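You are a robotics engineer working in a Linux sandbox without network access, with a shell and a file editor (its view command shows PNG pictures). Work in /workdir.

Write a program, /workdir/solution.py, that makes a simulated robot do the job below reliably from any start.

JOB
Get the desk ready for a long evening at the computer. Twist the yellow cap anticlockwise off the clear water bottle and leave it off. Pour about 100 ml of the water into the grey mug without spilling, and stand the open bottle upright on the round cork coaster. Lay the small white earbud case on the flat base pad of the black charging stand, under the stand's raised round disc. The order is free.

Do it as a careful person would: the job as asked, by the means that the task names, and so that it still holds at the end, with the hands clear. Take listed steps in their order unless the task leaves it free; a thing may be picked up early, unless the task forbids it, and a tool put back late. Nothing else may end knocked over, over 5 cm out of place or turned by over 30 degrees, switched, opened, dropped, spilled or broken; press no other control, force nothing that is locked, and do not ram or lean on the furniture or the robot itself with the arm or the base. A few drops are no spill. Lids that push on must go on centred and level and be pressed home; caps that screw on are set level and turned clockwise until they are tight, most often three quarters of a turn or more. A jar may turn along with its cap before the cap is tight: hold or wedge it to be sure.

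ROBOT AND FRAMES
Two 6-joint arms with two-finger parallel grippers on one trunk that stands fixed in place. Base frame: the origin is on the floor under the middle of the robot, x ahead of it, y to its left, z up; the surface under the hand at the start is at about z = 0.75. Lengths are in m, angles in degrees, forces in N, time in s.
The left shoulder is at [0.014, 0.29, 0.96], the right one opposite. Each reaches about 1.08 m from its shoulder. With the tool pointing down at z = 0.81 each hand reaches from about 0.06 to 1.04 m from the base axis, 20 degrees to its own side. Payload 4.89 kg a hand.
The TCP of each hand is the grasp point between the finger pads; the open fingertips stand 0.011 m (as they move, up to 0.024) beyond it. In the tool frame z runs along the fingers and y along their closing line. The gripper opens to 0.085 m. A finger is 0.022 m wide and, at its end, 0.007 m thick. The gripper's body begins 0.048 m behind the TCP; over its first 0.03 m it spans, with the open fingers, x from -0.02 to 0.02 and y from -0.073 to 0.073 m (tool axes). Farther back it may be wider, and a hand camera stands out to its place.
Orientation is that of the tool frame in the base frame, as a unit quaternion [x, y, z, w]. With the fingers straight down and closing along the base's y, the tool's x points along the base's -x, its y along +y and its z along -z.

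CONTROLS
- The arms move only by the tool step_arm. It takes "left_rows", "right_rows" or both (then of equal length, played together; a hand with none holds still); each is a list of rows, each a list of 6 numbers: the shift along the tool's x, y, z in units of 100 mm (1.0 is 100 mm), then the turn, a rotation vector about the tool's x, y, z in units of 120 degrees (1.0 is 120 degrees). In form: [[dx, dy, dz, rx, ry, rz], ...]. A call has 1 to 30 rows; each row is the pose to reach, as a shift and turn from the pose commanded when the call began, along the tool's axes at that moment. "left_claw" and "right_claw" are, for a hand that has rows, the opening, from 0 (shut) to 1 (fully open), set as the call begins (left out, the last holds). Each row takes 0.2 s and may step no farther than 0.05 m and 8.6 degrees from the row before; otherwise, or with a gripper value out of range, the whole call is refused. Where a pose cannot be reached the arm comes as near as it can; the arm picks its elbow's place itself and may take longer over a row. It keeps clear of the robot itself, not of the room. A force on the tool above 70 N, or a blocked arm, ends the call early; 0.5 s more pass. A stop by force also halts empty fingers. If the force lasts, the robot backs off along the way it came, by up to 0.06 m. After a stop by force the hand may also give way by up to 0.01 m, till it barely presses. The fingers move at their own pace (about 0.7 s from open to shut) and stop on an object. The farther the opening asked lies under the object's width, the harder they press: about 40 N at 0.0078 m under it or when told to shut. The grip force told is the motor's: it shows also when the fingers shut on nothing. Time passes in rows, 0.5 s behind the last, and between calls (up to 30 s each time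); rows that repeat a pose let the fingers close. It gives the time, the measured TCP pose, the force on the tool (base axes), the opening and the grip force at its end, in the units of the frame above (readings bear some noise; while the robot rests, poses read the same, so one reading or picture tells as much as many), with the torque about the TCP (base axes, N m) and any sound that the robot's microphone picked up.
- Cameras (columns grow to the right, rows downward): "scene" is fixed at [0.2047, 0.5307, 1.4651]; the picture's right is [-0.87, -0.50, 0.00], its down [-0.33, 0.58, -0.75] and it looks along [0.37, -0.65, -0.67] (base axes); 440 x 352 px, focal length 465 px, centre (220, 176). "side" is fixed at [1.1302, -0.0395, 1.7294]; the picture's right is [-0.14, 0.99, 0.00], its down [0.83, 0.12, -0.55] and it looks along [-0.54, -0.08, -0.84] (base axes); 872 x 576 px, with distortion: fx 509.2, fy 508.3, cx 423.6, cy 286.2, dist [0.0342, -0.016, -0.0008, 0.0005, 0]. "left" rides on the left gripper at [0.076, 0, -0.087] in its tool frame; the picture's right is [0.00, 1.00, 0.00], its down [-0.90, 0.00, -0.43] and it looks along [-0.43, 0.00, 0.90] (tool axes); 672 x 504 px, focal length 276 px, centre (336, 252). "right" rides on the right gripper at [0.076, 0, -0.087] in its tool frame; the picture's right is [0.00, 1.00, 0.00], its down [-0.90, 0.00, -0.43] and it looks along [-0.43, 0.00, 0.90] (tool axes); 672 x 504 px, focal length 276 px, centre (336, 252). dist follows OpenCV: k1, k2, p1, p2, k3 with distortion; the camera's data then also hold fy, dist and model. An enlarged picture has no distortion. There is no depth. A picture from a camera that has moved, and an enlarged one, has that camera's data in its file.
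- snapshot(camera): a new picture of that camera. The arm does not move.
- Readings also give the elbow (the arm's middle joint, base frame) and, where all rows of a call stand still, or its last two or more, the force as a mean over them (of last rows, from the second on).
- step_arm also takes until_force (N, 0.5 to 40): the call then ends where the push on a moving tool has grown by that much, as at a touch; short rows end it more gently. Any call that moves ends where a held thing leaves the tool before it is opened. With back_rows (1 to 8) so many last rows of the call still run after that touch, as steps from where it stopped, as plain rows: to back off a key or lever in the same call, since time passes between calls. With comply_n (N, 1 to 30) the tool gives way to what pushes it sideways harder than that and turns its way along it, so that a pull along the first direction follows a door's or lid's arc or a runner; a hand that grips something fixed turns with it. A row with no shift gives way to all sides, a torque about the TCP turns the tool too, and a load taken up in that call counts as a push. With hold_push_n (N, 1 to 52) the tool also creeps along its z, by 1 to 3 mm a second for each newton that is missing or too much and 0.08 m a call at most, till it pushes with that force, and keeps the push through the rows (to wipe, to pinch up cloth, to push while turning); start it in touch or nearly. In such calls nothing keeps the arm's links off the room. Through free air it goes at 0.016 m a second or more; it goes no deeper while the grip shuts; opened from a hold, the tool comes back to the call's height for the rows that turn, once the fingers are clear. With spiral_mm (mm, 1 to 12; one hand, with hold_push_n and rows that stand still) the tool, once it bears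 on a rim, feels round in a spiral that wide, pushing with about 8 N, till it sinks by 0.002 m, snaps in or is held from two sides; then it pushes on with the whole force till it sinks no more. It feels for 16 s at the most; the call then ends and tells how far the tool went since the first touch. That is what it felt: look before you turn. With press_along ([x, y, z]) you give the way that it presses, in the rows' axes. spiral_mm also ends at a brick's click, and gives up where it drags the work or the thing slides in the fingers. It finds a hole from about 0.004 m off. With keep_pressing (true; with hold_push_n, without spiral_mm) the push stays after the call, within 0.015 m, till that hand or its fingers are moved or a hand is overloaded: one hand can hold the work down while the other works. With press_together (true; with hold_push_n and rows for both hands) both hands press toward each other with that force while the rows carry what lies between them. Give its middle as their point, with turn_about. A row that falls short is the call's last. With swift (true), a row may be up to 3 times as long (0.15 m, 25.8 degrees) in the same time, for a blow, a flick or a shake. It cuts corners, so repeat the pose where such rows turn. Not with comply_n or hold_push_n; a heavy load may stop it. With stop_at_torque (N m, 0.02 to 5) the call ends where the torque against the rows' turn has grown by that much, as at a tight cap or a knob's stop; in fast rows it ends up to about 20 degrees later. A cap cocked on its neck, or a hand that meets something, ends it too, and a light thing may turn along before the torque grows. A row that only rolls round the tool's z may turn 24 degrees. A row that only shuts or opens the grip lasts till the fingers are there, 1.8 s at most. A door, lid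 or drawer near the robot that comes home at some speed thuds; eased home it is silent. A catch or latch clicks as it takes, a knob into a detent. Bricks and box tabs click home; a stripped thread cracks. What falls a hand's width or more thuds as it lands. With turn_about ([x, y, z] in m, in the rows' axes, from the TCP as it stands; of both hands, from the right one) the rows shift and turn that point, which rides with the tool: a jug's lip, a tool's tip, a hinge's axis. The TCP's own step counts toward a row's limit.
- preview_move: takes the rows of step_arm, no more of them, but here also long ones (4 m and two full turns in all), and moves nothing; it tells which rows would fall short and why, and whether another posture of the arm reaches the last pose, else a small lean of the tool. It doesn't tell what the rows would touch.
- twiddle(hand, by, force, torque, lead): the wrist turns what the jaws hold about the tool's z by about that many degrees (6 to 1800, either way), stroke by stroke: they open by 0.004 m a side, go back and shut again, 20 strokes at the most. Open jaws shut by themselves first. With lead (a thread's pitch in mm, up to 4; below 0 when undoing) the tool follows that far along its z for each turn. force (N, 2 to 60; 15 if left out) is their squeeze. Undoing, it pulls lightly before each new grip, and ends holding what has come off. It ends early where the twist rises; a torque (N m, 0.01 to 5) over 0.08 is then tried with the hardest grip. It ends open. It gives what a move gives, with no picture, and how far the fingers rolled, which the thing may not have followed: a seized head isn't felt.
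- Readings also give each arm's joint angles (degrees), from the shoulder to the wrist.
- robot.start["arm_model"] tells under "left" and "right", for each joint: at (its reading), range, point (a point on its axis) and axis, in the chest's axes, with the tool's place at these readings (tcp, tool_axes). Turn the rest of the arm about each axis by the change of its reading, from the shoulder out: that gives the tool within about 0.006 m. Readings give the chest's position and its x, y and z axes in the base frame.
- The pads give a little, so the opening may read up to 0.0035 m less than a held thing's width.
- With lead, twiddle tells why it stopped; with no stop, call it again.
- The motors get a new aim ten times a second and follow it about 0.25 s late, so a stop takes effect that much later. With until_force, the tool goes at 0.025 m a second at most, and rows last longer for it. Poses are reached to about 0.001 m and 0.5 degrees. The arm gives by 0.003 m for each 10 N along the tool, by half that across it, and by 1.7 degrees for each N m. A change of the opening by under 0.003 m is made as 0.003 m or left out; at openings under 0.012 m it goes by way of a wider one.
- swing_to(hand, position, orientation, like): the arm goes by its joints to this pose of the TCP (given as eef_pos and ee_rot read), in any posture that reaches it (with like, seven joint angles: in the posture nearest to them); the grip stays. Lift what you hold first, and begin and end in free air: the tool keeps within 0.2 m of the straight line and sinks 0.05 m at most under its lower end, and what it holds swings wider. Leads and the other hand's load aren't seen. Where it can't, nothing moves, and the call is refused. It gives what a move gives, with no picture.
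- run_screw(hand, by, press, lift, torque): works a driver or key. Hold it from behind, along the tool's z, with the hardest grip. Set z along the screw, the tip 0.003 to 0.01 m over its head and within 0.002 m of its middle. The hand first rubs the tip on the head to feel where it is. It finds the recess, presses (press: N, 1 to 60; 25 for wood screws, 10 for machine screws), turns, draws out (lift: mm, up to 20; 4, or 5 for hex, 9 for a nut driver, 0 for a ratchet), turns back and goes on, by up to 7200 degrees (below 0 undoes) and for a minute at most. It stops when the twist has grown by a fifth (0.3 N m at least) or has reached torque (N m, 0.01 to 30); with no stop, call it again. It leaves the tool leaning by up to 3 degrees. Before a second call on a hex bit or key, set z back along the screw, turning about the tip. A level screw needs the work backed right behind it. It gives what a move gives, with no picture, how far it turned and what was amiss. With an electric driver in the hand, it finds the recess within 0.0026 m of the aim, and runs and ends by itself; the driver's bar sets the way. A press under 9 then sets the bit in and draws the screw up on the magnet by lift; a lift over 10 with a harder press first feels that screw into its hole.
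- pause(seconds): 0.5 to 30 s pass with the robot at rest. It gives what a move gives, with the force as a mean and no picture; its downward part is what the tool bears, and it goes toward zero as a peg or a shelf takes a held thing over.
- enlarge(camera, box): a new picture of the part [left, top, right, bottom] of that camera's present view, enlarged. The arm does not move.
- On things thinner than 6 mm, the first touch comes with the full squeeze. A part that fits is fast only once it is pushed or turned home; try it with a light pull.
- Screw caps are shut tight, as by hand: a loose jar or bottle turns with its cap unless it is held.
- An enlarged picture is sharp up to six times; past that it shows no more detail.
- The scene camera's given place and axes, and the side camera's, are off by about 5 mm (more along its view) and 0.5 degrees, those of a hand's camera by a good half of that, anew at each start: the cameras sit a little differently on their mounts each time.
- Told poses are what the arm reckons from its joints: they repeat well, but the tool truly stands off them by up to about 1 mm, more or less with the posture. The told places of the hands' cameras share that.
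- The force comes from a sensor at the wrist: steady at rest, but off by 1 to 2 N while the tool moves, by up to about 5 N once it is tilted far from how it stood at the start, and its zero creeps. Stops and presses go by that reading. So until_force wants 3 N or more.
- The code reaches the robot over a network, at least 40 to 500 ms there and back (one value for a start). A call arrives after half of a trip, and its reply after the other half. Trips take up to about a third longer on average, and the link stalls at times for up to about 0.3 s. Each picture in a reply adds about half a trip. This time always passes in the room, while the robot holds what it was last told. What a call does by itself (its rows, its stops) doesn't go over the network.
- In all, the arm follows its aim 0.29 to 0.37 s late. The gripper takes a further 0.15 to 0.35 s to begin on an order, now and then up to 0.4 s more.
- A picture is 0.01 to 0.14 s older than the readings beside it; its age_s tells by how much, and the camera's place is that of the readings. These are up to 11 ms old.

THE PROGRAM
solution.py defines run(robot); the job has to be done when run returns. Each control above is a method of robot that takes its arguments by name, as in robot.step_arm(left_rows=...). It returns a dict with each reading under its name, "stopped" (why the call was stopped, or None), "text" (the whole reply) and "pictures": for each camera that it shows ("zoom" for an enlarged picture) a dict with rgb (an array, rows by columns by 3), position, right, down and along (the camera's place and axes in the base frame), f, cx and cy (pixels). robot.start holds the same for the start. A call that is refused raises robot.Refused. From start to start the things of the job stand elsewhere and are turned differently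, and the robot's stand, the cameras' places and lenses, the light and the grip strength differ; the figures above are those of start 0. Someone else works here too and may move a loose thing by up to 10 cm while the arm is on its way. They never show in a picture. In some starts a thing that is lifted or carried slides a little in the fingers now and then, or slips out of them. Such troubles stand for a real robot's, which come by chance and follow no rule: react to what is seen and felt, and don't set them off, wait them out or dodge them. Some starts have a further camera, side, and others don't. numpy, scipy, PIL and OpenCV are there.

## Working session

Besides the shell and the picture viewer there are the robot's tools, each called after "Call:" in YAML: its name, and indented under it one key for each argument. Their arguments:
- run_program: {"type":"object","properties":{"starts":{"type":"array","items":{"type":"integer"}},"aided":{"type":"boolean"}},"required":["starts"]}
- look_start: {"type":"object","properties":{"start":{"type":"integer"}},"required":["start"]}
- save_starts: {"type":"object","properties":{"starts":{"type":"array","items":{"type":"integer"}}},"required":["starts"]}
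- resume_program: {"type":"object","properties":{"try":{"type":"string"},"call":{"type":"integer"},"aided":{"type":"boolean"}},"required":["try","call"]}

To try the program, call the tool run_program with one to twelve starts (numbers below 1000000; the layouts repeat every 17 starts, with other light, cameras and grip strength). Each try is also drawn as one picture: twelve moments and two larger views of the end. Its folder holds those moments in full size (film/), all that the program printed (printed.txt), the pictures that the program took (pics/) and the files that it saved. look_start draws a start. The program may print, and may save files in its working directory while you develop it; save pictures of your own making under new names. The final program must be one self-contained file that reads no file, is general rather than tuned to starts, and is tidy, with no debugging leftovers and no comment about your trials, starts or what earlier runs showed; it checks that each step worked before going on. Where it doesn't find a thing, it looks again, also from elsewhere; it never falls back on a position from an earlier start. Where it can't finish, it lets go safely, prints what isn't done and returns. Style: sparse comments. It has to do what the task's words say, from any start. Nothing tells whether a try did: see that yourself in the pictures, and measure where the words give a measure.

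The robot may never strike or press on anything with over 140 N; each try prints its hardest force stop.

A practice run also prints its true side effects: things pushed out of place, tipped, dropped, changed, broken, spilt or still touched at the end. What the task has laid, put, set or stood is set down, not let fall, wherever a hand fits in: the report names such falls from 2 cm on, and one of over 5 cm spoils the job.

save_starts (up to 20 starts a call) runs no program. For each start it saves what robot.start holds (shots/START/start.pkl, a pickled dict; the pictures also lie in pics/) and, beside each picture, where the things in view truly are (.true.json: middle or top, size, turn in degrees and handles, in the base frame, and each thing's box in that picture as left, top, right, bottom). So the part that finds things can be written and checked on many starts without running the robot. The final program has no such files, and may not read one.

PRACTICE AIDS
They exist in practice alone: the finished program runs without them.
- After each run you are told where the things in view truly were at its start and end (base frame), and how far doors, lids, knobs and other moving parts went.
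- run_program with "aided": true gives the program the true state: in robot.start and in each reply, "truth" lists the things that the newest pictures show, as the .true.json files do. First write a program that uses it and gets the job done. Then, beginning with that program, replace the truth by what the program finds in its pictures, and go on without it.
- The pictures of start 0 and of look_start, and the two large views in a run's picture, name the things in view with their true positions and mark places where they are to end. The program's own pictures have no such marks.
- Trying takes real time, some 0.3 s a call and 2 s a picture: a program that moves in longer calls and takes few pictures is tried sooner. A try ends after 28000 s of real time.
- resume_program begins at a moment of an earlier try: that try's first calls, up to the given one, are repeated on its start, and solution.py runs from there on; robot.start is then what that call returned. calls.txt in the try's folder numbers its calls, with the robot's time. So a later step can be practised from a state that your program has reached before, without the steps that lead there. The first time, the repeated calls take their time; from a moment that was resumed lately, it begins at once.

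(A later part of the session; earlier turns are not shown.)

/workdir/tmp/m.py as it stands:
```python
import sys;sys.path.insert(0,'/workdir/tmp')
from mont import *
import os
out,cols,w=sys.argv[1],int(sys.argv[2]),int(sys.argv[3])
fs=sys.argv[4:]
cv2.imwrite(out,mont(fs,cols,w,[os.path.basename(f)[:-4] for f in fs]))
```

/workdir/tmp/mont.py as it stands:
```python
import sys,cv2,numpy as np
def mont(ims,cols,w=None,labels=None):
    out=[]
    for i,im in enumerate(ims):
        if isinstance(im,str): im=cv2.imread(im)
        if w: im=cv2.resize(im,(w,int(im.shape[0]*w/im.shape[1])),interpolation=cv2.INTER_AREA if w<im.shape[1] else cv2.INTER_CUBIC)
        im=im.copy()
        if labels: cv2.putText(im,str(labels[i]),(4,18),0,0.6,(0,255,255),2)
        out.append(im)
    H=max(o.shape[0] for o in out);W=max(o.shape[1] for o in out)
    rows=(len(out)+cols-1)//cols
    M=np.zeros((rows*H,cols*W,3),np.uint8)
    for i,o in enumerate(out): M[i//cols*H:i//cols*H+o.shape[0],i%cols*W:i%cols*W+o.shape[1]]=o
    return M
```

View /workdir/tmp/a.png

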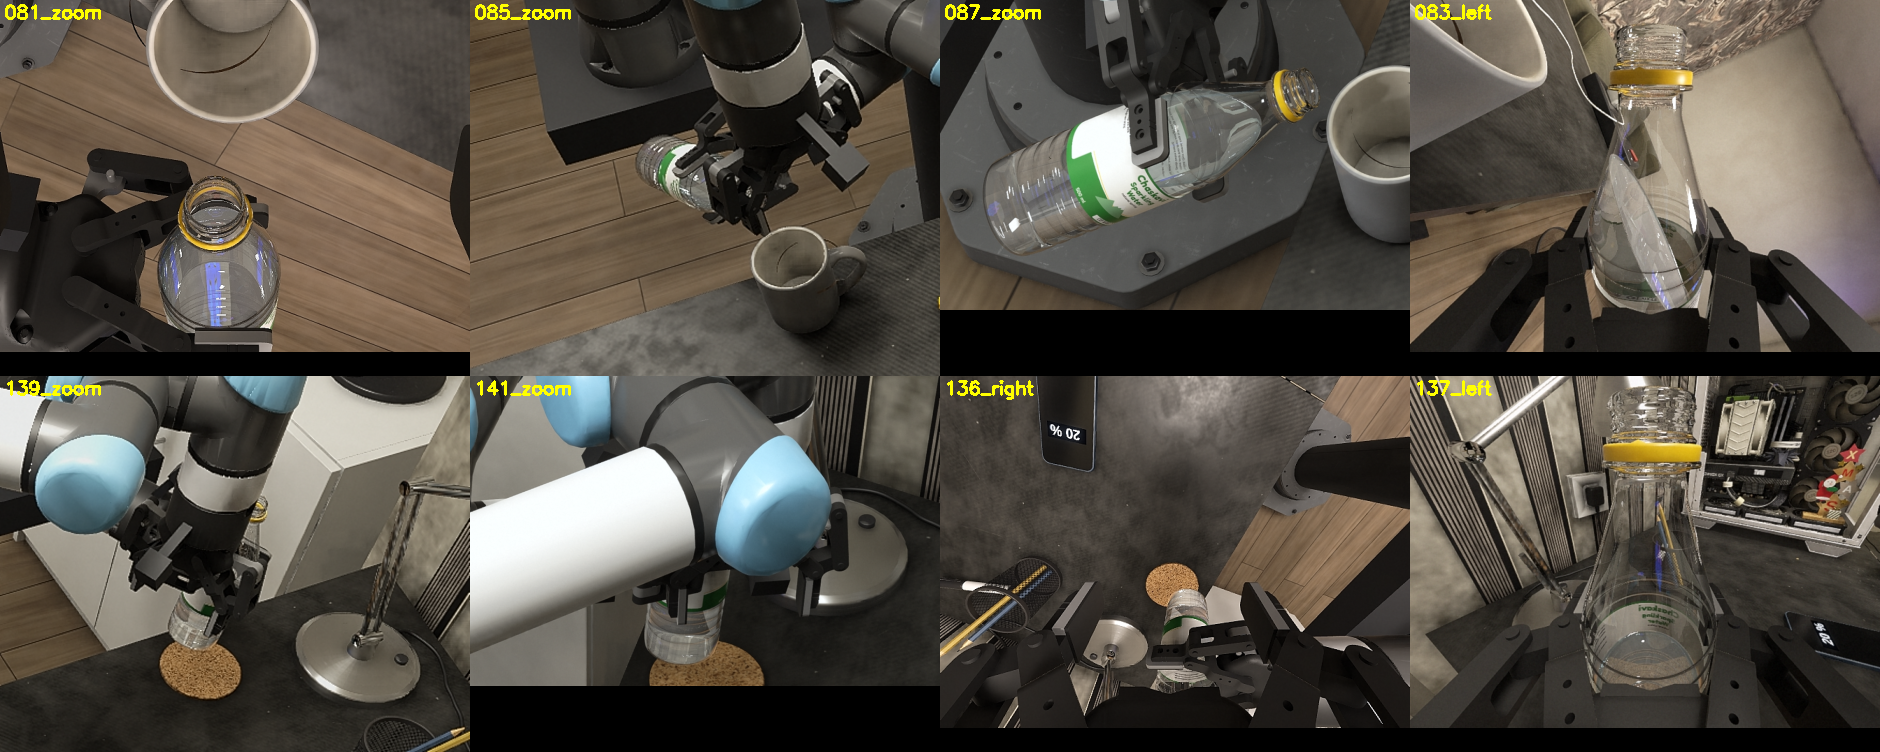

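Call:
run_program:
  starts: [114,115,116,117,118,119,120,121,122,123,124,125]

```text
start 114: the program ran to its end; ended at 287 s after 139 calls; force stops 0; side effects: none; picture: runs/029_start114/film.png
truly, at the start (base frame, m): water bottle middle [0.576, 0.076, 0.856], turned -8.0 degrees; mug middle [0.683, -0.239, 0.797], turned -3.0 degrees; coaster top [0.573, 0.302, 0.756], turned -73.0 degrees; earbud case middle [0.645, -0.034, 0.758], turned -177.0 degrees; charging stand base pad top [0.997, -0.024, 0.767], turned -79.0 degrees; lid middle [0.576, 0.076, 0.96], turned -8.0 degrees; coaster middle [0.573, 0.302, 0.753], turned -73.0 degrees; red usb stick middle [0.765, -0.326, 0.754], turned 45.0 degrees; earbud case lid middle [0.645, -0.034, 0.771], turned to -0.0 degrees (shut 0.0, open 105.0); pen middle [0.733, -0.1, 0.755], turned -88.0 degrees; space bar middle [0.854, -0.267, 0.776], slid to -0.0 (shut 0.0, open 0.004); alt key middle [0.857, -0.195, 0.776], slid to -0.0 (shut 0.0, open 0.004); second alt key middle [0.851, -0.338, 0.776], slid to -0.0 (shut 0.0, open 0.004); long watch strap middle [0.777, -0.1, 0.752], turned to 0.8 degrees (shut -20.0, open 75.0); system key middle [0.858, -0.172, 0.776], slid to -0.0 (shut 0.0, open 0.004); letter b key middle [0.873, -0.265, 0.776], slid to -0.0 (shut 0.0, open 0.004)
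truly, at the end (base frame, m): water bottle middle [0.574, 0.301, 0.862], turned 10.0 degrees; mug middle [0.683, -0.239, 0.797], turned -3.0 degrees; coaster top [0.573, 0.302, 0.756], turned -73.0 degrees; earbud case middle [0.999, -0.025, 0.775], turned 101.0 degrees; charging stand base pad top [0.997, -0.024, 0.767], turned -79.0 degrees
truly, parts that move: earbud case lid turns from 0 (shut) to 105 (open) degrees: -0 at the start, -0 to 0.3 on the way, 0.3 at the end; space bar slides from 0 (shut) to 4 (open) mm: -0 at the start, -0 to -0 on the way, -0 at the end; alt key slides from 0 (shut) to 4 (open) mm: -0 at the start, -0 to -0 on the way, -0 at the end; second alt key slides from 0 (shut) to 4 (open) mm: -0 at the start, -0 to -0 on the way, -0 at the end; long watch strap turns from -20 (shut) to 75 (open) degrees: 0.8 at the start, 0.8 to 0.8 on the way, 0.8 at the end; system key slides from 0 (shut) to 4 (open) mm: -0 at the start, -0 to -0 on the way, -0 at the end; letter b key slides from 0 (shut) to 4 (open) mm: -0 at the start, -0 to -0 on the way, -0 at the end; letter v key slides from 0 (shut) to 4 (open) mm: -0 at the start, -0 to -0 on the way, -0 at the end
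The mug holds about 109 ml.

start 115: the program ran to its end; ended at 306 s after 154 calls; force stops 0; side effects: none; picture: runs/029_start115/film.png
truly, at the start (base frame, m): water bottle middle [0.626, -0.119, 0.856], turned 143.0 degrees; mug middle [0.604, -0.362, 0.797], turned 32.0 degrees; coaster top [0.581, 0.339, 0.756], turned 69.0 degrees; earbud case middle [0.568, -0.253, 0.758], turned 151.0 degrees; charging stand base pad top [0.997, -0.024, 0.767], turned -79.0 degrees; lid middle [0.626, -0.119, 0.96], turned 143.0 degrees; earbud case lid middle [0.568, -0.253, 0.771], turned to -0.0 degrees (shut 0.0, open 105.0); paint brush middle [0.767, -0.465, 0.758], turned -99.0 degrees
truly, at the end (base frame, m): water bottle middle [0.581, 0.339, 0.862], turned 174.0 degrees; mug middle [0.604, -0.362, 0.797], turned 32.0 degrees; coaster top [0.581, 0.339, 0.756], turned 69.0 degrees; earbud case middle [0.998, -0.022, 0.775], turned 101.0 degrees; charging stand base pad top [0.997, -0.024, 0.767], turned -79.0 degrees; computer plug middle [0.873, 0.61, 1.36], turned -11.0 degrees
truly, parts that move: earbud case lid turns from 0 (shut) to 105 (open) degrees: -0 at the start, -0 to 0.4 on the way, 0.2 at the end; alt key slides from 0 (shut) to 4 (open) mm: -0 at the start, -0 to -0 on the way, -0 at the end; space bar slides from 0 (shut) to 4 (open) mm: -0 at the start, -0 to -0 on the way, -0 at the end; system key slides from 0 (shut) to 4 (open) mm: -0 at the start, -0 to -0 on the way, -0 at the end; letter c key slides from 0 (shut) to 4 (open) mm: -0 at the start, -0 to -0 on the way, -0 at the end; letter x key slides from 0 (shut) to 4 (open) mm: -0 at the start, -0 to -0 on the way, -0 at the end; letter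 v key slides from 0 (shut) to 4 (open) mm: -0 at the start, -0 to -0 on the way, -0 at the end; control key slides from 0 (shut) to 4 (open) mm: -0 at the start, -0 to -0 on the way, -0 at the end
The mug holds about 101 ml.

start 116: the program ran to its end; ended at 271 s after 129 calls; force stops 0; side effects: none; picture: runs/029_start116/film.png
truly, at the start (base frame, m): water bottle middle [0.61, 0.027, 0.856], turned -115.0 degrees; mug middle [0.453, -0.263, 0.797], turned 98.0 degrees; coaster top [0.485, 0.192, 0.756], turned 154.0 degrees; earbud case middle [0.614, -0.415, 0.758], turned 166.0 degrees; charging stand base pad top [0.947, -0.074, 0.767], turned -79.0 degrees; lid middle [0.61, 0.027, 0.96], turned -115.0 degrees; earbud case lid middle [0.614, -0.415, 0.771], turned to -0.0 degrees (shut 0.0, open 105.0); red usb stick middle [0.715, -0.376, 0.754], turned 45.0 degrees; function key middle [0.8, -0.412, 0.776], slid to -0.0 (shut 0.0, open 0.004); second alt key middle [0.801, -0.388, 0.776], slid to -0.0 (shut 0.0, open 0.004); menu key middle [0.799, -0.436, 0.776], slid to -0.0 (shut 0.0, open 0.004); second control key middle [0.798, -0.459, 0.776], slid to -0.0 (shut 0.0, open 0.004); paint brush middle [0.717, -0.515, 0.758], turned -99.0 degrees; space bar middle [0.804, -0.317, 0.776], slid to -0.0 (shut 0.0, open 0.004); slash key middle [0.819, -0.41, 0.776], slid to -0.0 (shut 0.0, open 0.004); full-stop key middle [0.82, -0.391, 0.776], slid to -0.0 (shut 0.0, open 0.004)
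truly, at the end (base frame, m): water bottle middle [0.485, 0.191, 0.862], turned -124.0 degrees; mug middle [0.453, -0.263, 0.797], turned 98.0 degrees; coaster top [0.485, 0.192, 0.756], turned 154.0 degrees; earbud case middle [0.95, -0.074, 0.775], turned 101.0 degrees; charging stand base pad top [0.947, -0.074, 0.767], turned -79.0 degrees
truly, parts that move: earbud case lid turns from 0 (shut) to 105 (open) degrees: -0 at the start, -0 to -0 on the way, -0 at the end; function key slides from 0 (shut) to 4 (open) mm: -0 at the start, -0 to -0 on the way, -0 at the end; second alt key slides from 0 (shut) to 4 (open) mm: -0 at the start, -0 to -0 on the way, -0 at the end; menu key slides from 0 (shut) to 4 (open) mm: -0 at the start, -0 to -0 on the way, -0 at the end; second control key slides from 0 (shut) to 4 (open) mm: -0 at the start, -0 to -0 on the way, -0 at the end; space bar slides from 0 (shut) to 4 (open) mm: -0 at the start, -0 to -0 on the way, -0 at the end; slash key slides from 0 (shut) to 4 (open) mm: -0 at the start, -0 to -0 on the way, -0 at the end; full-stop key slides from 0 (shut) to 4 (open) mm: -0 at the start, -0 to -0 on the way, -0 at the end
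The mug holds about 96 ml.

start 117: the program ran to its end; ended at 321 s after 151 calls; force stops 0; side effects: none; picture: runs/029_start117/film.png
truly, at the start (base frame, m): water bottle middle [0.576, -0.026, 0.856], turned 153.0 degrees; mug middle [0.522, -0.152, 0.797], turned 92.0 degrees; coaster top [0.642, 0.304, 0.756], turned 161.0 degrees; earbud case middle [0.65, -0.443, 0.758], turned -90.0 degrees; charging stand base pad top [0.997, -0.074, 0.767], turned -79.0 degrees; lid middle [0.576, -0.026, 0.96], turned 153.0 degrees; coaster middle [0.642, 0.304, 0.753], turned 161.0 degrees
truly, at the end (base frame, m): water bottle middle [0.642, 0.303, 0.862], turned -164.0 degrees; mug middle [0.522, -0.152, 0.797], turned 92.0 degrees; coaster top [0.642, 0.304, 0.756], turned 161.0 degrees; earbud case middle [0.999, -0.074, 0.775], turned -78.0 degrees; charging stand base pad top [0.997, -0.074, 0.767], turned -79.0 degrees
truly, parts that move: earbud case lid turns from 0 (shut) to 105 (open) degrees: -0 at the start, -0 to -0 on the way, 0 at the end; system key slides from 0 (shut) to 4 (open) mm: -0 at the start, -0 to -0 on the way, -0 at the end; alt key slides from 0 (shut) to 4 (open) mm: -0 at the start, -0 to -0 on the way, -0 at the end; control key slides from 0 (shut) to 4 (open) mm: -0 at the start, -0 to -0 on the way, -0 at the end; letter z key slides from 0 (shut) to 4 (open) mm: -0 at the start, -0 to -0 on the way, -0 at the end; shift key slides from 0 (shut) to 4 (open) mm: -0 at the start, -0 to -0 on the way, -0 at the end; letter x key slides from 0 (shut) to 4 (open) mm: -0 at the start, -0 to -0 on the way, -0 at the end; letter c key slides from 0 (shut) to 4 (open) mm: -0 at the start, -0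 to -0 on the way, -0 at the end
The mug holds about 95 ml.

start 118: the program ran to its end; ended at 304 s after 149 calls; force stops 0; side effects: none; picture: runs/029_start118/film.png
truly, at the start (base frame, m): water bottle middle [0.618, -0.068, 0.856], turned -164.0 degrees; mug middle [0.577, -0.279, 0.797], turned 87.0 degrees; coaster top [0.543, 0.131, 0.756], turned -131.0 degrees; earbud case middle [0.85, -0.123, 0.758], turned 40.0 degrees; charging stand base pad top [0.997, -0.074, 0.767], turned -79.0 degrees; lid middle [0.618, -0.068, 0.96], turned -165.0 degrees; coaster middle [0.543, 0.131, 0.753], turned -131.0 degrees
truly, at the end (base frame, m): water bottle middle [0.545, 0.131, 0.862], turned -155.0 degrees; mug middle [0.577, -0.279, 0.797], turned 87.0 degrees; coaster top [0.543, 0.131, 0.756], turned -131.0 degrees; earbud case middle [1.0, -0.073, 0.775], turned 101.0 degrees; charging stand base pad top [0.997, -0.074, 0.767], turned -79.0 degrees
truly, parts that move: system key slides from 0 (shut) to 4 (open) mm: -0 at the start, -0 to -0 on the way, -0 at the end; alt key slides from 0 (shut) to 4 (open) mm: -0 at the start, -0 to -0 on the way, -0 at the end; control key slides from 0 (shut) to 4 (open) mm: -0 at the start, -0 to -0 on the way, -0 at the end; shift key slides from 0 (shut) to 4 (open) mm: -0 at the start, -0 to -0 on the way, -0 at the end; letter z key slides from 0 (shut) to 4 (open) mm: -0 at the start, -0 to -0 on the way, -0 at the end; letter x key slides from 0 (shut) to 4 (open) mm: -0 at the start, -0 to -0 on the way, -0 at the end; long watch strap turns from -20 (shut) to 75 (open) degrees: 0.8 at the start, 0.8 to 0.8 on the way, 0.8 at the end; letter c key slides from 0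 (shut) to 4 (open) mm: -0 at the start, -0 to -0 on the way, -0 at the end
The mug holds about 106 ml.

start 119: the program ran to its end; ended at 639 s after 356 calls; force stops 0; side effects: bud case doesn't lie flat; picture: runs/029_start119/film.png
truly, at the start (base frame, m): water bottle middle [0.492, -0.046, 0.856], turned -132.0 degrees; mug middle [0.587, -0.364, 0.797], turned 90.0 degrees; coaster top [0.504, 0.116, 0.756], turned 124.0 degrees; earbud case middle [0.627, -0.252, 0.758], turned -160.0 degrees; charging stand base pad top [0.947, -0.074, 0.767], turned -79.0 degrees; lid middle [0.492, -0.046, 0.96], turned -132.0 degrees; coaster middle [0.504, 0.116, 0.753], turned 124.0 degrees; earbud case lid middle [0.627, -0.252, 0.771], turned to -0.0 degrees (shut 0.0, open 105.0); blue phone middle [0.722, 0.105, 0.754], turned 11.0 degrees
truly, at the end (base frame, m): water bottle middle [0.504, 0.115, 0.862], turned -129.0 degrees; mug middle [0.587, -0.364, 0.797], turned 90.0 degrees; coaster top [0.503, 0.116, 0.756], turned 124.0 degrees; earbud case middle [0.61, 0.011, 0.773], turned -52.0 degrees; charging stand base pad top [0.947, -0.074, 0.767], turned -79.0 degrees
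truly, parts that move: earbud case lid turns from 0 (shut) to 105 (open) degrees: -0 at the start, -0 to 65.9 on the way, 56.1 at the end; system key slides from 0 (shut) to 4 (open) mm: -0 at the start, -0 to -0 on the way, -0 at the end; alt key slides from 0 (shut) to 4 (open) mm: -0 at the start, -0 to -0 on the way, -0 at the end; control key slides from 0 (shut) to 4 (open) mm: -0 at the start, -0 to -0 on the way, -0 at the end; shift key slides from 0 (shut) to 4 (open) mm: -0 at the start, -0 to -0 on the way, -0 at the end; letter z key slides from 0 (shut) to 4 (open) mm: -0 at the start, -0 to -0 on the way, -0 at the end; letter x key slides from 0 (shut) to 4 (open) mm: -0 at the start, -0 to -0 on the way, -0 at the end; letter c key slides from 0 (shut) to 4 (open) mm: -0 at the start, -0 to -0 on the way, -0 at the end
Not done: laying the earbud case on the stand; the case was not found
The mug holds about 113 ml.

start 120: the program ran to its end; ended at 331 s after 149 calls; force stops 0; side effects: none; picture: runs/029_start120/film.png
truly, at the start (base frame, m): water bottle middle [0.634, -0.092, 0.856], turned -153.0 degrees; mug middle [0.612, -0.293, 0.797], turned 54.0 degrees; coaster top [0.611, 0.133, 0.756], turned -152.0 degrees; earbud case middle [0.608, -0.451, 0.758], turned 18.0 degrees; charging stand base pad top [0.997, -0.074, 0.767], turned -79.0 degrees; lid middle [0.634, -0.092, 0.96], turned -153.0 degrees; coaster middle [0.611, 0.133, 0.753], turned -152.0 degrees; earbud case lid middle [0.608, -0.451, 0.771], turned to -0.0 degrees (shut 0.0, open 105.0); blue phone middle [0.772, 0.105, 0.754], turned 11.0 degrees
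truly, at the end (base frame, m): water bottle middle [0.613, 0.133, 0.862], turned -151.0 degrees; mug middle [0.612, -0.293, 0.797], turned 54.0 degrees; coaster top [0.611, 0.133, 0.756], turned -152.0 degrees; earbud case middle [1.0, -0.073, 0.775], turned -79.0 degrees; charging stand base pad top [0.997, -0.074, 0.767], turned -79.0 degrees
truly, parts that move: earbud case lid turns from 0 (shut) to 105 (open) degrees: -0 at the start, -0 to -0 on the way, 0 at the end; system key slides from 0 (shut) to 4 (open) mm: -0 at the start, -0 to -0 on the way, -0 at the end; alt key slides from 0 (shut) to 4 (open) mm: -0 at the start, -0 to -0 on the way, -0 at the end; control key slides from 0 (shut) to 4 (open) mm: -0 at the start, -0 to -0 on the way, -0 at the end; letter z key slides from 0 (shut) to 4 (open) mm: -0 at the start, -0 to -0 on the way, -0 at the end; shift key slides from 0 (shut) to 4 (open) mm: -0 at the start, -0 to -0 on the way, -0 at the end; letter x key slides from 0 (shut) to 4 (open) mm: -0 at the start, -0 to -0 on the way, -0 at the end; long watch strap turns from -20 (shut) to 75 (open) degrees: 0.8 at the start, 0.8 to 0.8 on the way, 0.8 at the end
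The mug holds about 104 ml.

start 121: the program ran to its end; ended at 360 s after 161 calls; force stops 0; side effects: none; picture: runs/029_start121/film.png
truly, at the start (base frame, m): water bottle middle [0.52, 0.12, 0.856], turned 43.0 degrees; mug middle [0.633, -0.21, 0.797], turned -53.0 degrees; coaster top [0.549, 0.378, 0.756], turned 168.0 degrees; earbud case middle [0.597, -0.05, 0.758], turned -33.0 degrees; charging stand base pad top [0.997, 0.026, 0.767], turned -79.0 degrees; lid middle [0.52, 0.12, 0.96], turned 42.0 degrees; earbud case lid middle [0.597, -0.05, 0.771], turned to -0.0 degrees (shut 0.0, open 105.0); coaster middle [0.549, 0.378, 0.753], turned 168.0 degrees; desk lamp middle [0.696, 0.592, 0.955], turned 85.0 degrees; pen middle [0.733, -0.05, 0.755], turned -88.0 degrees; blue pencil middle [0.779, 0.499, 0.819], turned -86.0 degrees; yellow pencil middle [0.792, 0.498, 0.828], turned -86.0 degrees; long watch strap middle [0.777, -0.05, 0.752], turned to 0.8 degrees (shut -20.0, open 75.0); pen pot middle [0.778, 0.485, 0.799], turned -90.0 degrees; smart watch middle [0.775, 0.015, 0.755], turned 2.0 degrees; red usb stick middle [0.765, -0.276, 0.754], turned 45.0 degrees
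truly, at the end (base frame, m): water bottle middle [0.545, 0.376, 0.862], turned 85.0 degrees; mug middle [0.633, -0.21, 0.797], turned -53.0 degrees; coaster top [0.549, 0.378, 0.756], turned 168.0 degrees; earbud case middle [1.001, 0.025, 0.775], turned -79.0 degrees; charging stand base pad top [0.997, 0.026, 0.767], turned -79.0 degrees
truly, parts that move: earbud case lid turns from 0 (shut) to 105 (open) degrees: -0 at the start, -0 to 1.1 on the way, -0 at the end; long watch strap turns from -20 (shut) to 75 (open) degrees: 0.8 at the start, 0.8 to 0.8 on the way, 0.8 at the end; space bar slides from 0 (shut) to 4 (open) mm: -0 at the start, -0 to -0 on the way, -0 at the end; second alt key slides from 0 (shut) to 4 (open) mm: -0 at the start, -0 to -0 on the way, -0 at the end; letter n key slides from 0 (shut) to 4 (open) mm: -0 at the start, -0 to -0 on the way, -0 at the end; letter b key slides from 0 (shut) to 4 (open) mm: -0 at the start, -0 to -0 on the way, -0 at the end; letter m key slides from 0 (shut) to 4 (open) mm: -0 at the start, -0 to -0 on the way, -0 at the end; letter v key slides from 0 (shut) to 4 (open) mm: -0 at the start, -0 to -0 on the way, -0 at the end
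The mug holds about 106 ml.

start 122: the program ran to its end; ended at 310 s after 149 calls; force stops 0; side effects: none; picture: runs/029_start122/film.png
truly, at the start (base frame, m): water bottle middle [0.47, 0.054, 0.856], turned 143.0 degrees; mug middle [0.57, -0.126, 0.797], turned -38.0 degrees; coaster top [0.494, 0.166, 0.756], turned 87.0 degrees; earbud case middle [0.795, -0.076, 0.758], turned 112.0 degrees; charging stand base pad top [0.947, -0.024, 0.767], turned -79.0 degrees; lid middle [0.47, 0.054, 0.96], turned 143.0 degrees; red usb stick middle [0.715, -0.326, 0.754], turned 45.0 degrees; pen middle [0.683, -0.1, 0.755], turned -88.0 degrees; coaster middle [0.494, 0.166, 0.753], turned 87.0 degrees; space bar middle [0.804, -0.267, 0.776], slid to -0.0 (shut 0.0, open 0.004); alt key middle [0.807, -0.195, 0.776], slid to -0.0 (shut 0.0, open 0.004); long watch strap middle [0.727, -0.1, 0.752], turned to 0.8 degrees (shut -20.0, open 75.0); system key middle [0.808, -0.172, 0.776], slid to -0.0 (shut 0.0, open 0.004); control key middle [0.809, -0.148, 0.776], slid to -0.0 (shut 0.0, open 0.004); letter v key middle [0.824, -0.246, 0.776], slid to -0.0 (shut 0.0, open 0.004); letter c key middle [0.824, -0.227, 0.776], slid to -0.0 (shut 0.0, open 0.004)
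truly, at the end (base frame, m): water bottle middle [0.495, 0.167, 0.862], turned 154.0 degrees; mug middle [0.57, -0.126, 0.797], turned -38.0 degrees; coaster top [0.494, 0.166, 0.756], turned 87.0 degrees; earbud case middle [0.945, -0.022, 0.775], turned 102.0 degrees; charging stand base pad top [0.947, -0.024, 0.767], turned -79.0 degrees
truly, parts that move: space bar slides from 0 (shut) to 4 (open) mm: -0 at the start, -0 to -0 on the way, -0 at the end; alt key slides from 0 (shut) to 4 (open) mm: -0 at the start, -0 to -0 on the way, -0 at the end; long watch strap turns from -20 (shut) to 75 (open) degrees: 0.8 at the start, 0.8 to 0.8 on the way, 0.8 at the end; system key slides from 0 (shut) to 4 (open) mm: -0 at the start, -0 to -0 on the way, -0 at the end; control key slides from 0 (shut) to 4 (open) mm: -0 at the start, -0 to -0 on the way, -0 at the end; letter v key slides from 0 (shut) to 4 (open) mm: -0 at the start, -0 to -0 on the way, -0 at the end; letter c key slides from 0 (shut) to 4 (open) mm: -0 at the start, -0 to -0 on the way, -0 at the end; second alt key slides from 0 (shut) to 4 (open) mm: -0 at the start, -0 to -0 on the way, -0 at the end
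The mug holds about 101 ml.

start 123: the program ran to its end; ended at 306 s after 145 calls; force stops 0; side effects: none; picture: runs/029_start123/film.png
truly, at the start (base frame, m): water bottle middle [0.573, -0.065, 0.856], turned 118.0 degrees; mug middle [0.514, -0.392, 0.797], turned -71.0 degrees; coaster top [0.543, 0.189, 0.756], turned -83.0 degrees; earbud case middle [0.683, -0.288, 0.758], turned -176.0 degrees; charging stand base pad top [0.947, -0.074, 0.767], turned -79.0 degrees; lid middle [0.573, -0.065, 0.96], turned 118.0 degrees; earbud case lid middle [0.683, -0.288, 0.771], turned to -0.0 degrees (shut 0.0, open 105.0); coaster middle [0.543, 0.189, 0.753], turned -83.0 degrees; pen middle [0.683, -0.15, 0.755], turned -88.0 degrees
truly, at the end (base frame, m): water bottle middle [0.546, 0.19, 0.862], turned 149.0 degrees; mug middle [0.514, -0.392, 0.797], turned -71.0 degrees; coaster top [0.542, 0.188, 0.756], turned -83.0 degrees; earbud case middle [0.95, -0.073, 0.775], turned -79.0 degrees; charging stand base pad top [0.947, -0.074, 0.767], turned -79.0 degrees; computer plug middle [0.823, 0.559, 1.36], turned -11.0 degrees; air conditioner plug middle [0.916, 0.542, 1.36], turned -11.0 degrees
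truly, parts that move: earbud case lid turns from 0 (shut) to 105 (open) degrees: -0 at the start, -0 to -0 on the way, -0 at the end; system key slides from 0 (shut) to 4 (open) mm: -0 at the start, -0 to -0 on the way, -0 at the end; alt key slides from 0 (shut) to 4 (open) mm: -0 at the start, -0 to -0 on the way, -0 at the end; control key slides from 0 (shut) to 4 (open) mm: -0 at the start, -0 to -0 on the way, -0 at the end; shift key slides from 0 (shut) to 4 (open) mm: -0 at the start, -0 to -0 on the way, -0 at the end; letter z key slides from 0 (shut) to 4 (open) mm: -0 at the start, -0 to -0 on the way, -0 at the end; letter x key slides from 0 (shut) to 4 (open) mm: -0 at the start, -0 to -0 on the way, -0 at the end; letter c key slides from 0 (shut) to 4 (open) mm: -0 at the start, -0 to -0 on the way, -0 at the end
The mug holds about 96 ml.

start 124: the program ran to its end; ended at 310 s after 145 calls; force stops 0; side effects: none; picture: runs/029_start124/film.png
truly, at the start (base frame, m): water bottle middle [0.617, -0.069, 0.856], turned -75.0 degrees; mug middle [0.469, -0.073, 0.797], turned 91.0 degrees; coaster top [0.521, 0.285, 0.756], turned 75.0 degrees; earbud case middle [0.802, -0.079, 0.758], turned 150.0 degrees; charging stand base pad top [0.947, -0.074, 0.767], turned -79.0 degrees; lid middle [0.617, -0.069, 0.96], turned -75.0 degrees
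truly, at the end (base frame, m): water bottle middle [0.522, 0.283, 0.862], turned -11.0 degrees; mug middle [0.469, -0.073, 0.797], turned 91.0 degrees; coaster top [0.52, 0.285, 0.756], turned 74.0 degrees; earbud case middle [0.952, -0.076, 0.775], turned 101.0 degrees; charging stand base pad top [0.947, -0.074, 0.767], turned -79.0 degrees; computer plug middle [0.823, 0.559, 1.36], turned -11.0 degrees; air conditioner plug middle [0.916, 0.542, 1.36], turned -11.0 degrees
truly, parts that move: system key slides from 0 (shut) to 4 (open) mm: -0 at the start, -0 to -0 on the way, -0 at the end; alt key slides from 0 (shut) to 4 (open) mm: -0 at the start, -0 to -0 on the way, -0 at the end; control key slides from 0 (shut) to 4 (open) mm: -0 at the start, -0 to -0 on the way, -0 at the end; shift key slides from 0 (shut) to 4 (open) mm: -0 at the start, -0 to -0 on the way, -0 at the end; letter z key slides from 0 (shut) to 4 (open) mm: -0 at the start, -0 to -0 on the way, -0 at the end; letter x key slides from 0 (shut) to 4 (open) mm: -0 at the start, -0 to -0 on the way, -0 at the end; letter c key slides from 0 (shut) to 4 (open) mm: -0 at the start, -0 to -0 on the way, -0 at the end; phone charging disc turns from 0 (shut) to 73 (open) degrees: -0 at the start, -0 to -0 on the way, -0 at the end
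The mug holds about 94 ml.

start 125: the program ran to its end; ended at 293 s after 133 calls; force stops 0; side effects: none; picture: runs/029_start125/film.png
truly, at the start (base frame, m): water bottle middle [0.589, 0.065, 0.856], turned 127.0 degrees; mug middle [0.525, -0.376, 0.797], turned -83.0 degrees; coaster top [0.587, 0.314, 0.756], turned -167.0 degrees; earbud case middle [0.625, -0.135, 0.758], turned 46.0 degrees; charging stand base pad top [0.997, -0.024, 0.767], turned -79.0 degrees; lid middle [0.589, 0.065, 0.96], turned 127.0 degrees
truly, at the end (base frame, m): water bottle middle [0.589, 0.315, 0.862], turned 154.0 degrees; mug middle [0.525, -0.376, 0.797], turned -83.0 degrees; coaster top [0.587, 0.314, 0.756], turned -167.0 degrees; earbud case middle [0.999, -0.023, 0.775], turned 102.0 degrees; charging stand base pad top [0.997, -0.024, 0.767], turned -79.0 degrees
truly, parts that move: alt key slides from 0 (shut) to 4 (open) mm: -0 at the start, -0 to -0 on the way, -0 at the end; earbud case lid turns from 0 (shut) to 105 (open) degrees: -0 at the start, -0 to -0 on the way, -0 at the end; space bar slides from 0 (shut) to 4 (open) mm: -0 at the start, -0 to -0 on the way, -0 at the end; system key slides from 0 (shut) to 4 (open) mm: -0 at the start, -0 to -0 on the way, -0 at the end; letter c key slides from 0 (shut) to 4 (open) mm: -0 at the start, -0 to -0 on the way, -0 at the end; letter x key slides from 0 (shut) to 4 (open) mm: -0 at the start, -0 to -0 on the way, -0 at the end; letter v key slides from 0 (shut) to 4 (open) mm: -0 at the start, -0 to -0 on the way, -0 at the end; control key slides from 0 (shut) to 4 (open) mm: -0 at the start, -0 to -0 on the way, -0 at the end
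The mug holds about 99 ml.
```

```bash
cd /workdir/runs/029_start119 && ls pics/*.png | xargs -n1 basename | sed 's/.png//' | tr '\n' ' ' | cut -c1-1100; echo; sed -n 100,175p calls.txt | awk '{printf "%s %s %s; ", $1,$2,substr($4,1,2)}'
```

```text
000_left 000_right 000_scene 000_side 005_right 007_right 010_right 012_right 015_right 018_zoom 020_zoom 023_zoom 025_zoom 035_zoom 038_zoom 040_zoom 045_zoom 065_zoom 067_zoom 074_zoom 077_zoom 078_zoom 081_zoom 082_zoom 086_zoom 087_zoom 091_zoom 092_zoom 095_zoom 096_zoom 100_zoom 101_zoom 104_zoom 105_zoom 109_zoom 111_zoom 116_zoom 127_zoom 129_zoom 132_zoom 134_zoom 136_zoom 139_zoom 142_zoom 147_zoom 168_zoom 171_zoom 173_zoom 174_right 176_zoom 178_zoom 180_zoom 182_zoom 184_right 187_right 189_right 191_right 193_right 196_zoom 198_zoom 200_zoom 202_zoom 204_zoom 206_zoom 209_right 211_right 213_right 215_right 217_right 220_zoom 222_zoom 224_zoom 226_zoom 228_zoom 230_zoom 235_zoom 238_zoom 240_zoom 242_zoom 244_zoom 246_zoom 248_zoom 251_zoom 253_right 255_right 257_right 259_right 261_right 264_zoom 266_zoom 268_zoom 270_zoom 272_zoom 277_zoom 279_zoom 282_zoom 284_zoom 286_zoom 288_zoom 290_zoom 292_right 294_right 296_right 299_right 301_right 303_zoom 305_zoom 307_zoom 309_zoom 315_zoom 317_zoom 319_zoom 321_zoom 323_zoom 325_zoom 327_right 329_right 332_right 334_rig

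100 221.3 st; 101 225.2 st; 102 225.4 en; 103 227.4 st; 104 227.6 en; 105 230.7 st; 106 230.8 en; 107 233.3 st; 108 233.4 en; 109 235.3 st; 110 235.4 en; 111 236.9 st; 112 241.4 st; 113 241.6 en; 114 243.4 st; 115 243.6 en; 116 246.0 st; 117 248.1 st; 118 249.4 st; 119 253.2 st; 120 253.4 en; 121 255.2 pa; 122 258.3 st; 123 260.9 st; 124 262.1 st; 125 264.4 st; 126 265.8 st; 127 267.0 st; 128 268.1 st; 129 269.9 st; 130 271.2 st; 131 272.4 st; 132 273.5 st; 133 274.6 st; 134 276.0 st; 135 277.9 st; 136 281.4 st; 137 282.6 st; 138 284.7 st; 139 284.9 en; 140 287.3 st; 141 287.5 en; 142 289.5 st; 143 289.7 en; 144 290.0 sn; 145 291.3 st; 146 291.5 en; 147 293.6 st; 148 293.8 en; 149 295.9 st; 150 296.1 en; 151 297.8 st; 152 297.9 en; 153 301.0 st; 154 301.2 sn; 155 303.8 st; 156 303.9 sn; 157 308.2 st; 158 308.3 sn; 159 312.1 st; 160 312.3 sn; 161 314.7 st; 162 314.9 sn; 163 320.7 st; 164 321.0 en; 165 324.2 st; 166 324.4 en; 167 326.6 st; 168 326.8 en; 169 328.6 st; 170 328.8 en; 171 331.1 st; 172 331.3 en; 173 334.8 st; 174 335.0 en; 175 338.5 st; 
```

View /workdir/runs/029_start119/film.png

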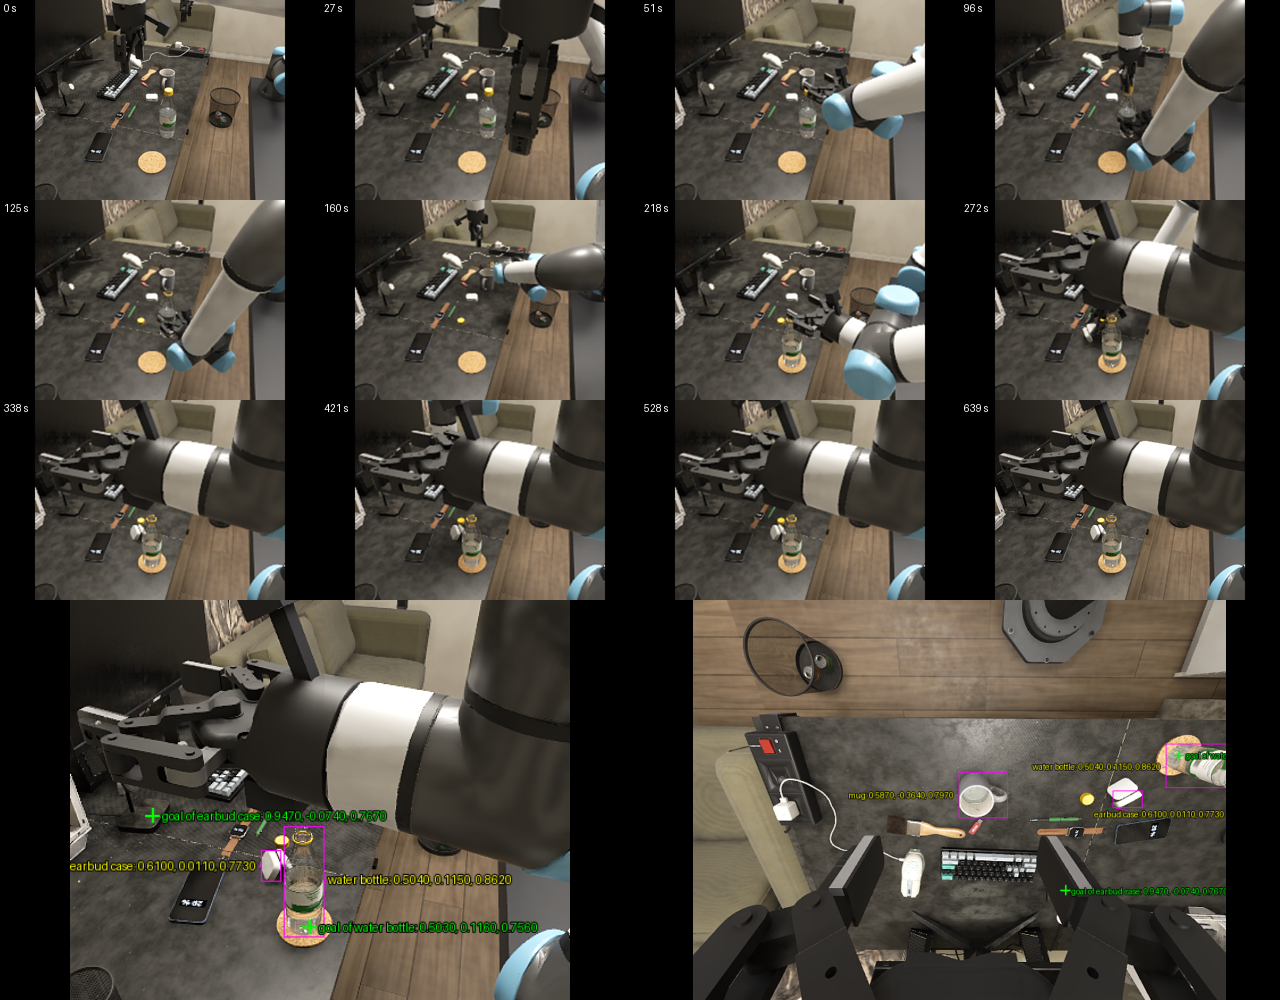

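```bash
cd /workdir/runs/029_start119/pics && python3 /workdir/tmp/m.py /workdir/tmp/a.png 4 470 136_zoom.png 139_zoom.png 142_zoom.png 147_zoom.png 173_zoom.png 176_zoom.png 178_zoom.png 180_zoom.png
```

```text
(no output)
```

View /workdir/tmp/a.png

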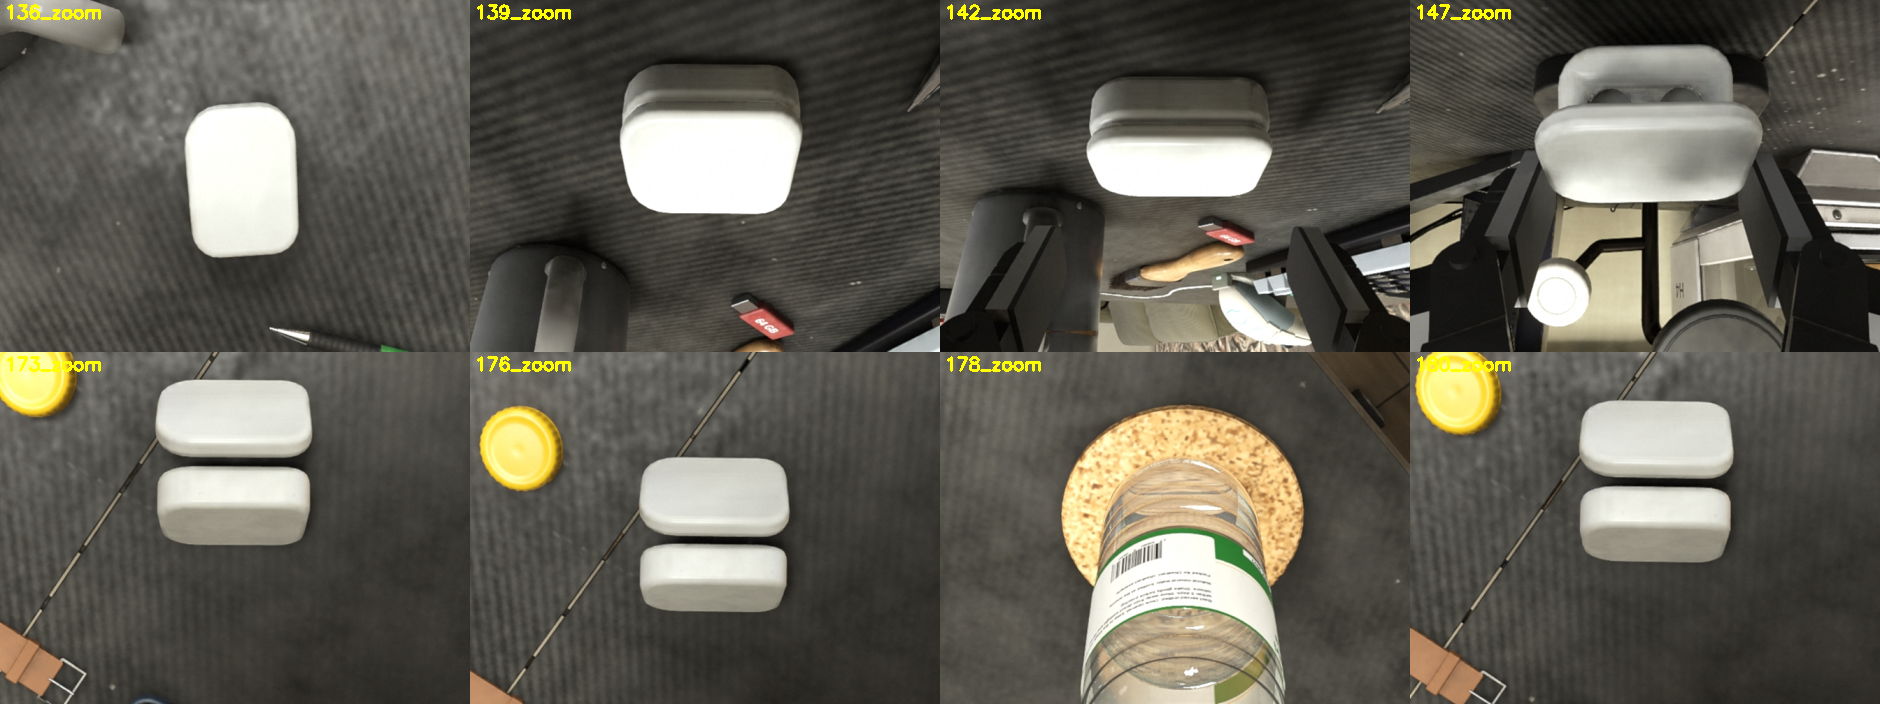

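```bash
cd /workdir && cp solution.py tmp/final_029.py && cat dev/e11.py; echo ------; cat dev/e10.py; ls runs | grep -E "^02[12]"; for r in runs/021* runs/022*; do echo $r; grep -nE "stroke|fold|case held|trouble" $r/log.txt | cut -c1-150 | head -12; done
```

```text
def run(robot):
    job = Job(robot)
    job.look_round()
    orig, state = job.pick_case, [0]

    def pick(pose, opening):
        if pose[4] == CASE_DIP and state[0] == 0:
            state[0] = 1
            return orig(shifted(pose, 0.016 * UP), opening)
        return orig(pose, opening)
    job.pick_case = pick
    print(job.attempt(job.lay_case))
------


def run(robot):
    job = Job(robot); arm = job.right
    job.look_round()
    for slants in ((1, -1, 1), (-1, 1, -1), (0, 1, -1)):
        case = job.find('case')
        room, pose, opening = job.case_grasp(case, CASE_DIP, (0, 180))
        if job.eye.look != 'case' or room < 0.005:
            return print('stop', job.eye.look, room)
        ahead = heading(pose[3])
        arm.grip(opening); arm.travel(shifted(pose, 0.1 * UP)); arm.move(shifted(pose, 0.015 * UP)); arm.grip(0)
        arm.move(shifted(pose, 0.07 * UP), 0.03)
        out = []
        for slant in slants:
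            arm.move(shifted(pose, 0.065 * UP - slant * 0.025 * ahead))
            robot.snapshot(camera='right')
            arm.feel(shifted(pose, -0.005 * UP + slant * 0.045 * ahead))
            robot.snapshot(camera='right')
            out.append((slant, round(arm.position[2] - pose[2], 4), round(arm.width, 3)))
            if arm.position[2] < pose[2] + 0.025:
                break
            arm.move(shifted(arm.pose, 0.02 * UP))
        print(round(pose[3]), out)
        arm.grip(arm.width + 0.02)
        job.desk.places['case'] = np.r_[arm.position[:2], pose[3] + 90]
        arm.move(shifted(arm.pose, 0.1 * UP))
    job.find('case'); print(job.eye.look)


_run = run
def run(robot):
    try: _run(robot)
    except Stuck as e: print('stuck', e)
021_start68
021_start70
021_start72
021_start74
021_start75
021_start78
022_start68
022_start70
022_start72
022_start78
runs/021_start68
16:case held 0.044
23:case held 0.058
28:trouble something is in the way of the pad
32:fold [  0.6     -0.12     0.7745  29.0546  50.     180.    ] [0.0071 0.0037 0.0169]
41:case held 0.058
runs/021_start70
15:case held 0.0579
18:trouble the case slid in the fingers
23:fold [  0.66    -0.04     0.7745  32.3474  50.     180.    ] [0.0068 0.0046 0.0168]
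32:case held 0.0579
runs/021_start72
16:case held 0.058
23:case held 0.058
26:trouble the case slid in the fingers
29:fold [  0.64    -0.24     0.7745  17.2415  50.     180.    ] [-0.0196 -0.0066  0.0477]
32:fold back [0.0202 0.006  0.0467]
41:case held 0.0588
runs/021_start74
20:case held 0.0581
runs/021_start75
20:case held 0.058
runs/021_start78
22:case held 0.058
25:trouble the case slid in the fingers
28:fold [  0.66    -0.14     0.7745  25.0169  50.     180.    ] [0.0089 0.0041 0.0161]
37:case held 0.058
runs/022_start68
16:case held 0.044
23:case held 0.058
28:trouble something is in the way of the pad
29:stroke [0. 0. 0.] [-0.0002 -0.0005  0.0612] [ 0.9 -2.  -1.5]
33:fold [  0.88     0.08     0.7745  31.373   50.     180.    ] [ 0.0002 -0.0002  0.0164]
42:case held 0.058
runs/022_start70
15:case held 0.0579
18:trouble the case slid in the fingers
19:stroke [0. 0. 0.] [0.0003 0.0002 0.0591] [-0.5 -1.   0.8]
22:fold [  0.66     0.       0.7745  34.992   50.     180.    ] [ 0.0007 -0.      0.0468]
25:stroke [-0.8192 -0.5735 -0.    ] [-0.0062 -0.0041  0.0479] [ 0.1 -1.7  3.2]
28:fold [  0.66     0.       0.7745  34.992   50.     180.    ] [-0.0051 -0.0042  0.0477]
29:stroke [0.8192 0.5735 0.    ] [0.0213 0.0144 0.0253] [-0.6 -1.2  0.9]
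32:fold [  0.66     0.       0.7745  34.992   50.     180.    ] [0.0212 0.0144 0.0172]
41:case held 0.0579
runs/022_start72
16:case held 0.058
23:case held 0.058
32:trouble something is in the way of the pad
33:stroke [0. 0. 0.] [-0.0001  0.0006  0.06  ] [ 0.2 -1.7  2. ]
36:fold [  0.72    -0.28     0.7745  11.9761  50.     180.    ] [ 0.0008 -0.0001  0.0425]
39:stroke [-0.9782 -0.2075 -0.    ] [-0.0092 -0.0018  0.0425] [-0.2 -1.9  2.1]
42:fold [  0.72    -0.28     0.7745  11.9761  50.     180.    ] [-0.0089 -0.0017  0.0425]
45:stroke [0.9782 0.2075 0.    ] [0.0052 0.0012 0.0387] [ 0.5 -1.   3. ]
48:fold [  0.72    -0.28     0.7745  11.9761  50.     180.    ] [0.0052 0.001  0.0385]
57:case held 0.058
60:trouble the case slid in the fingers
61:stroke [0. 0. 0.] [-0.0012  0.0001  0.0602] [-0.1 -1.4  1.5]
runs/022_start78
23:case held 0.058
26:trouble the case slid in the fingers
27:stroke [0. 0. 0.] [ 0.0018 -0.0004  0.0595] [-0.3  0.1 -0.4]
30:fold [  0.72    -0.24     0.7745  15.2551  50.     180.    ] [-0.     -0.0001  0.0464]
34:stroke [-0.9648 -0.2631 -0.    ] [-0.0108 -0.0026  0.0473] [-0.6 -0.2  0.2]
37:fold [  0.72    -0.24     0.7745  15.2551  50.     180.    ] [-0.0104 -0.0026  0.0474]
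39:stroke [0.9648 0.2631 0.    ] [0.0204 0.0058 0.0244] [-0.2  0.3  0.3]
42:fold [  0.72    -0.24     0.7745  15.2551  50.     180.    ] [0.0203 0.0046 0.0237]
51:case held 0.0608
```

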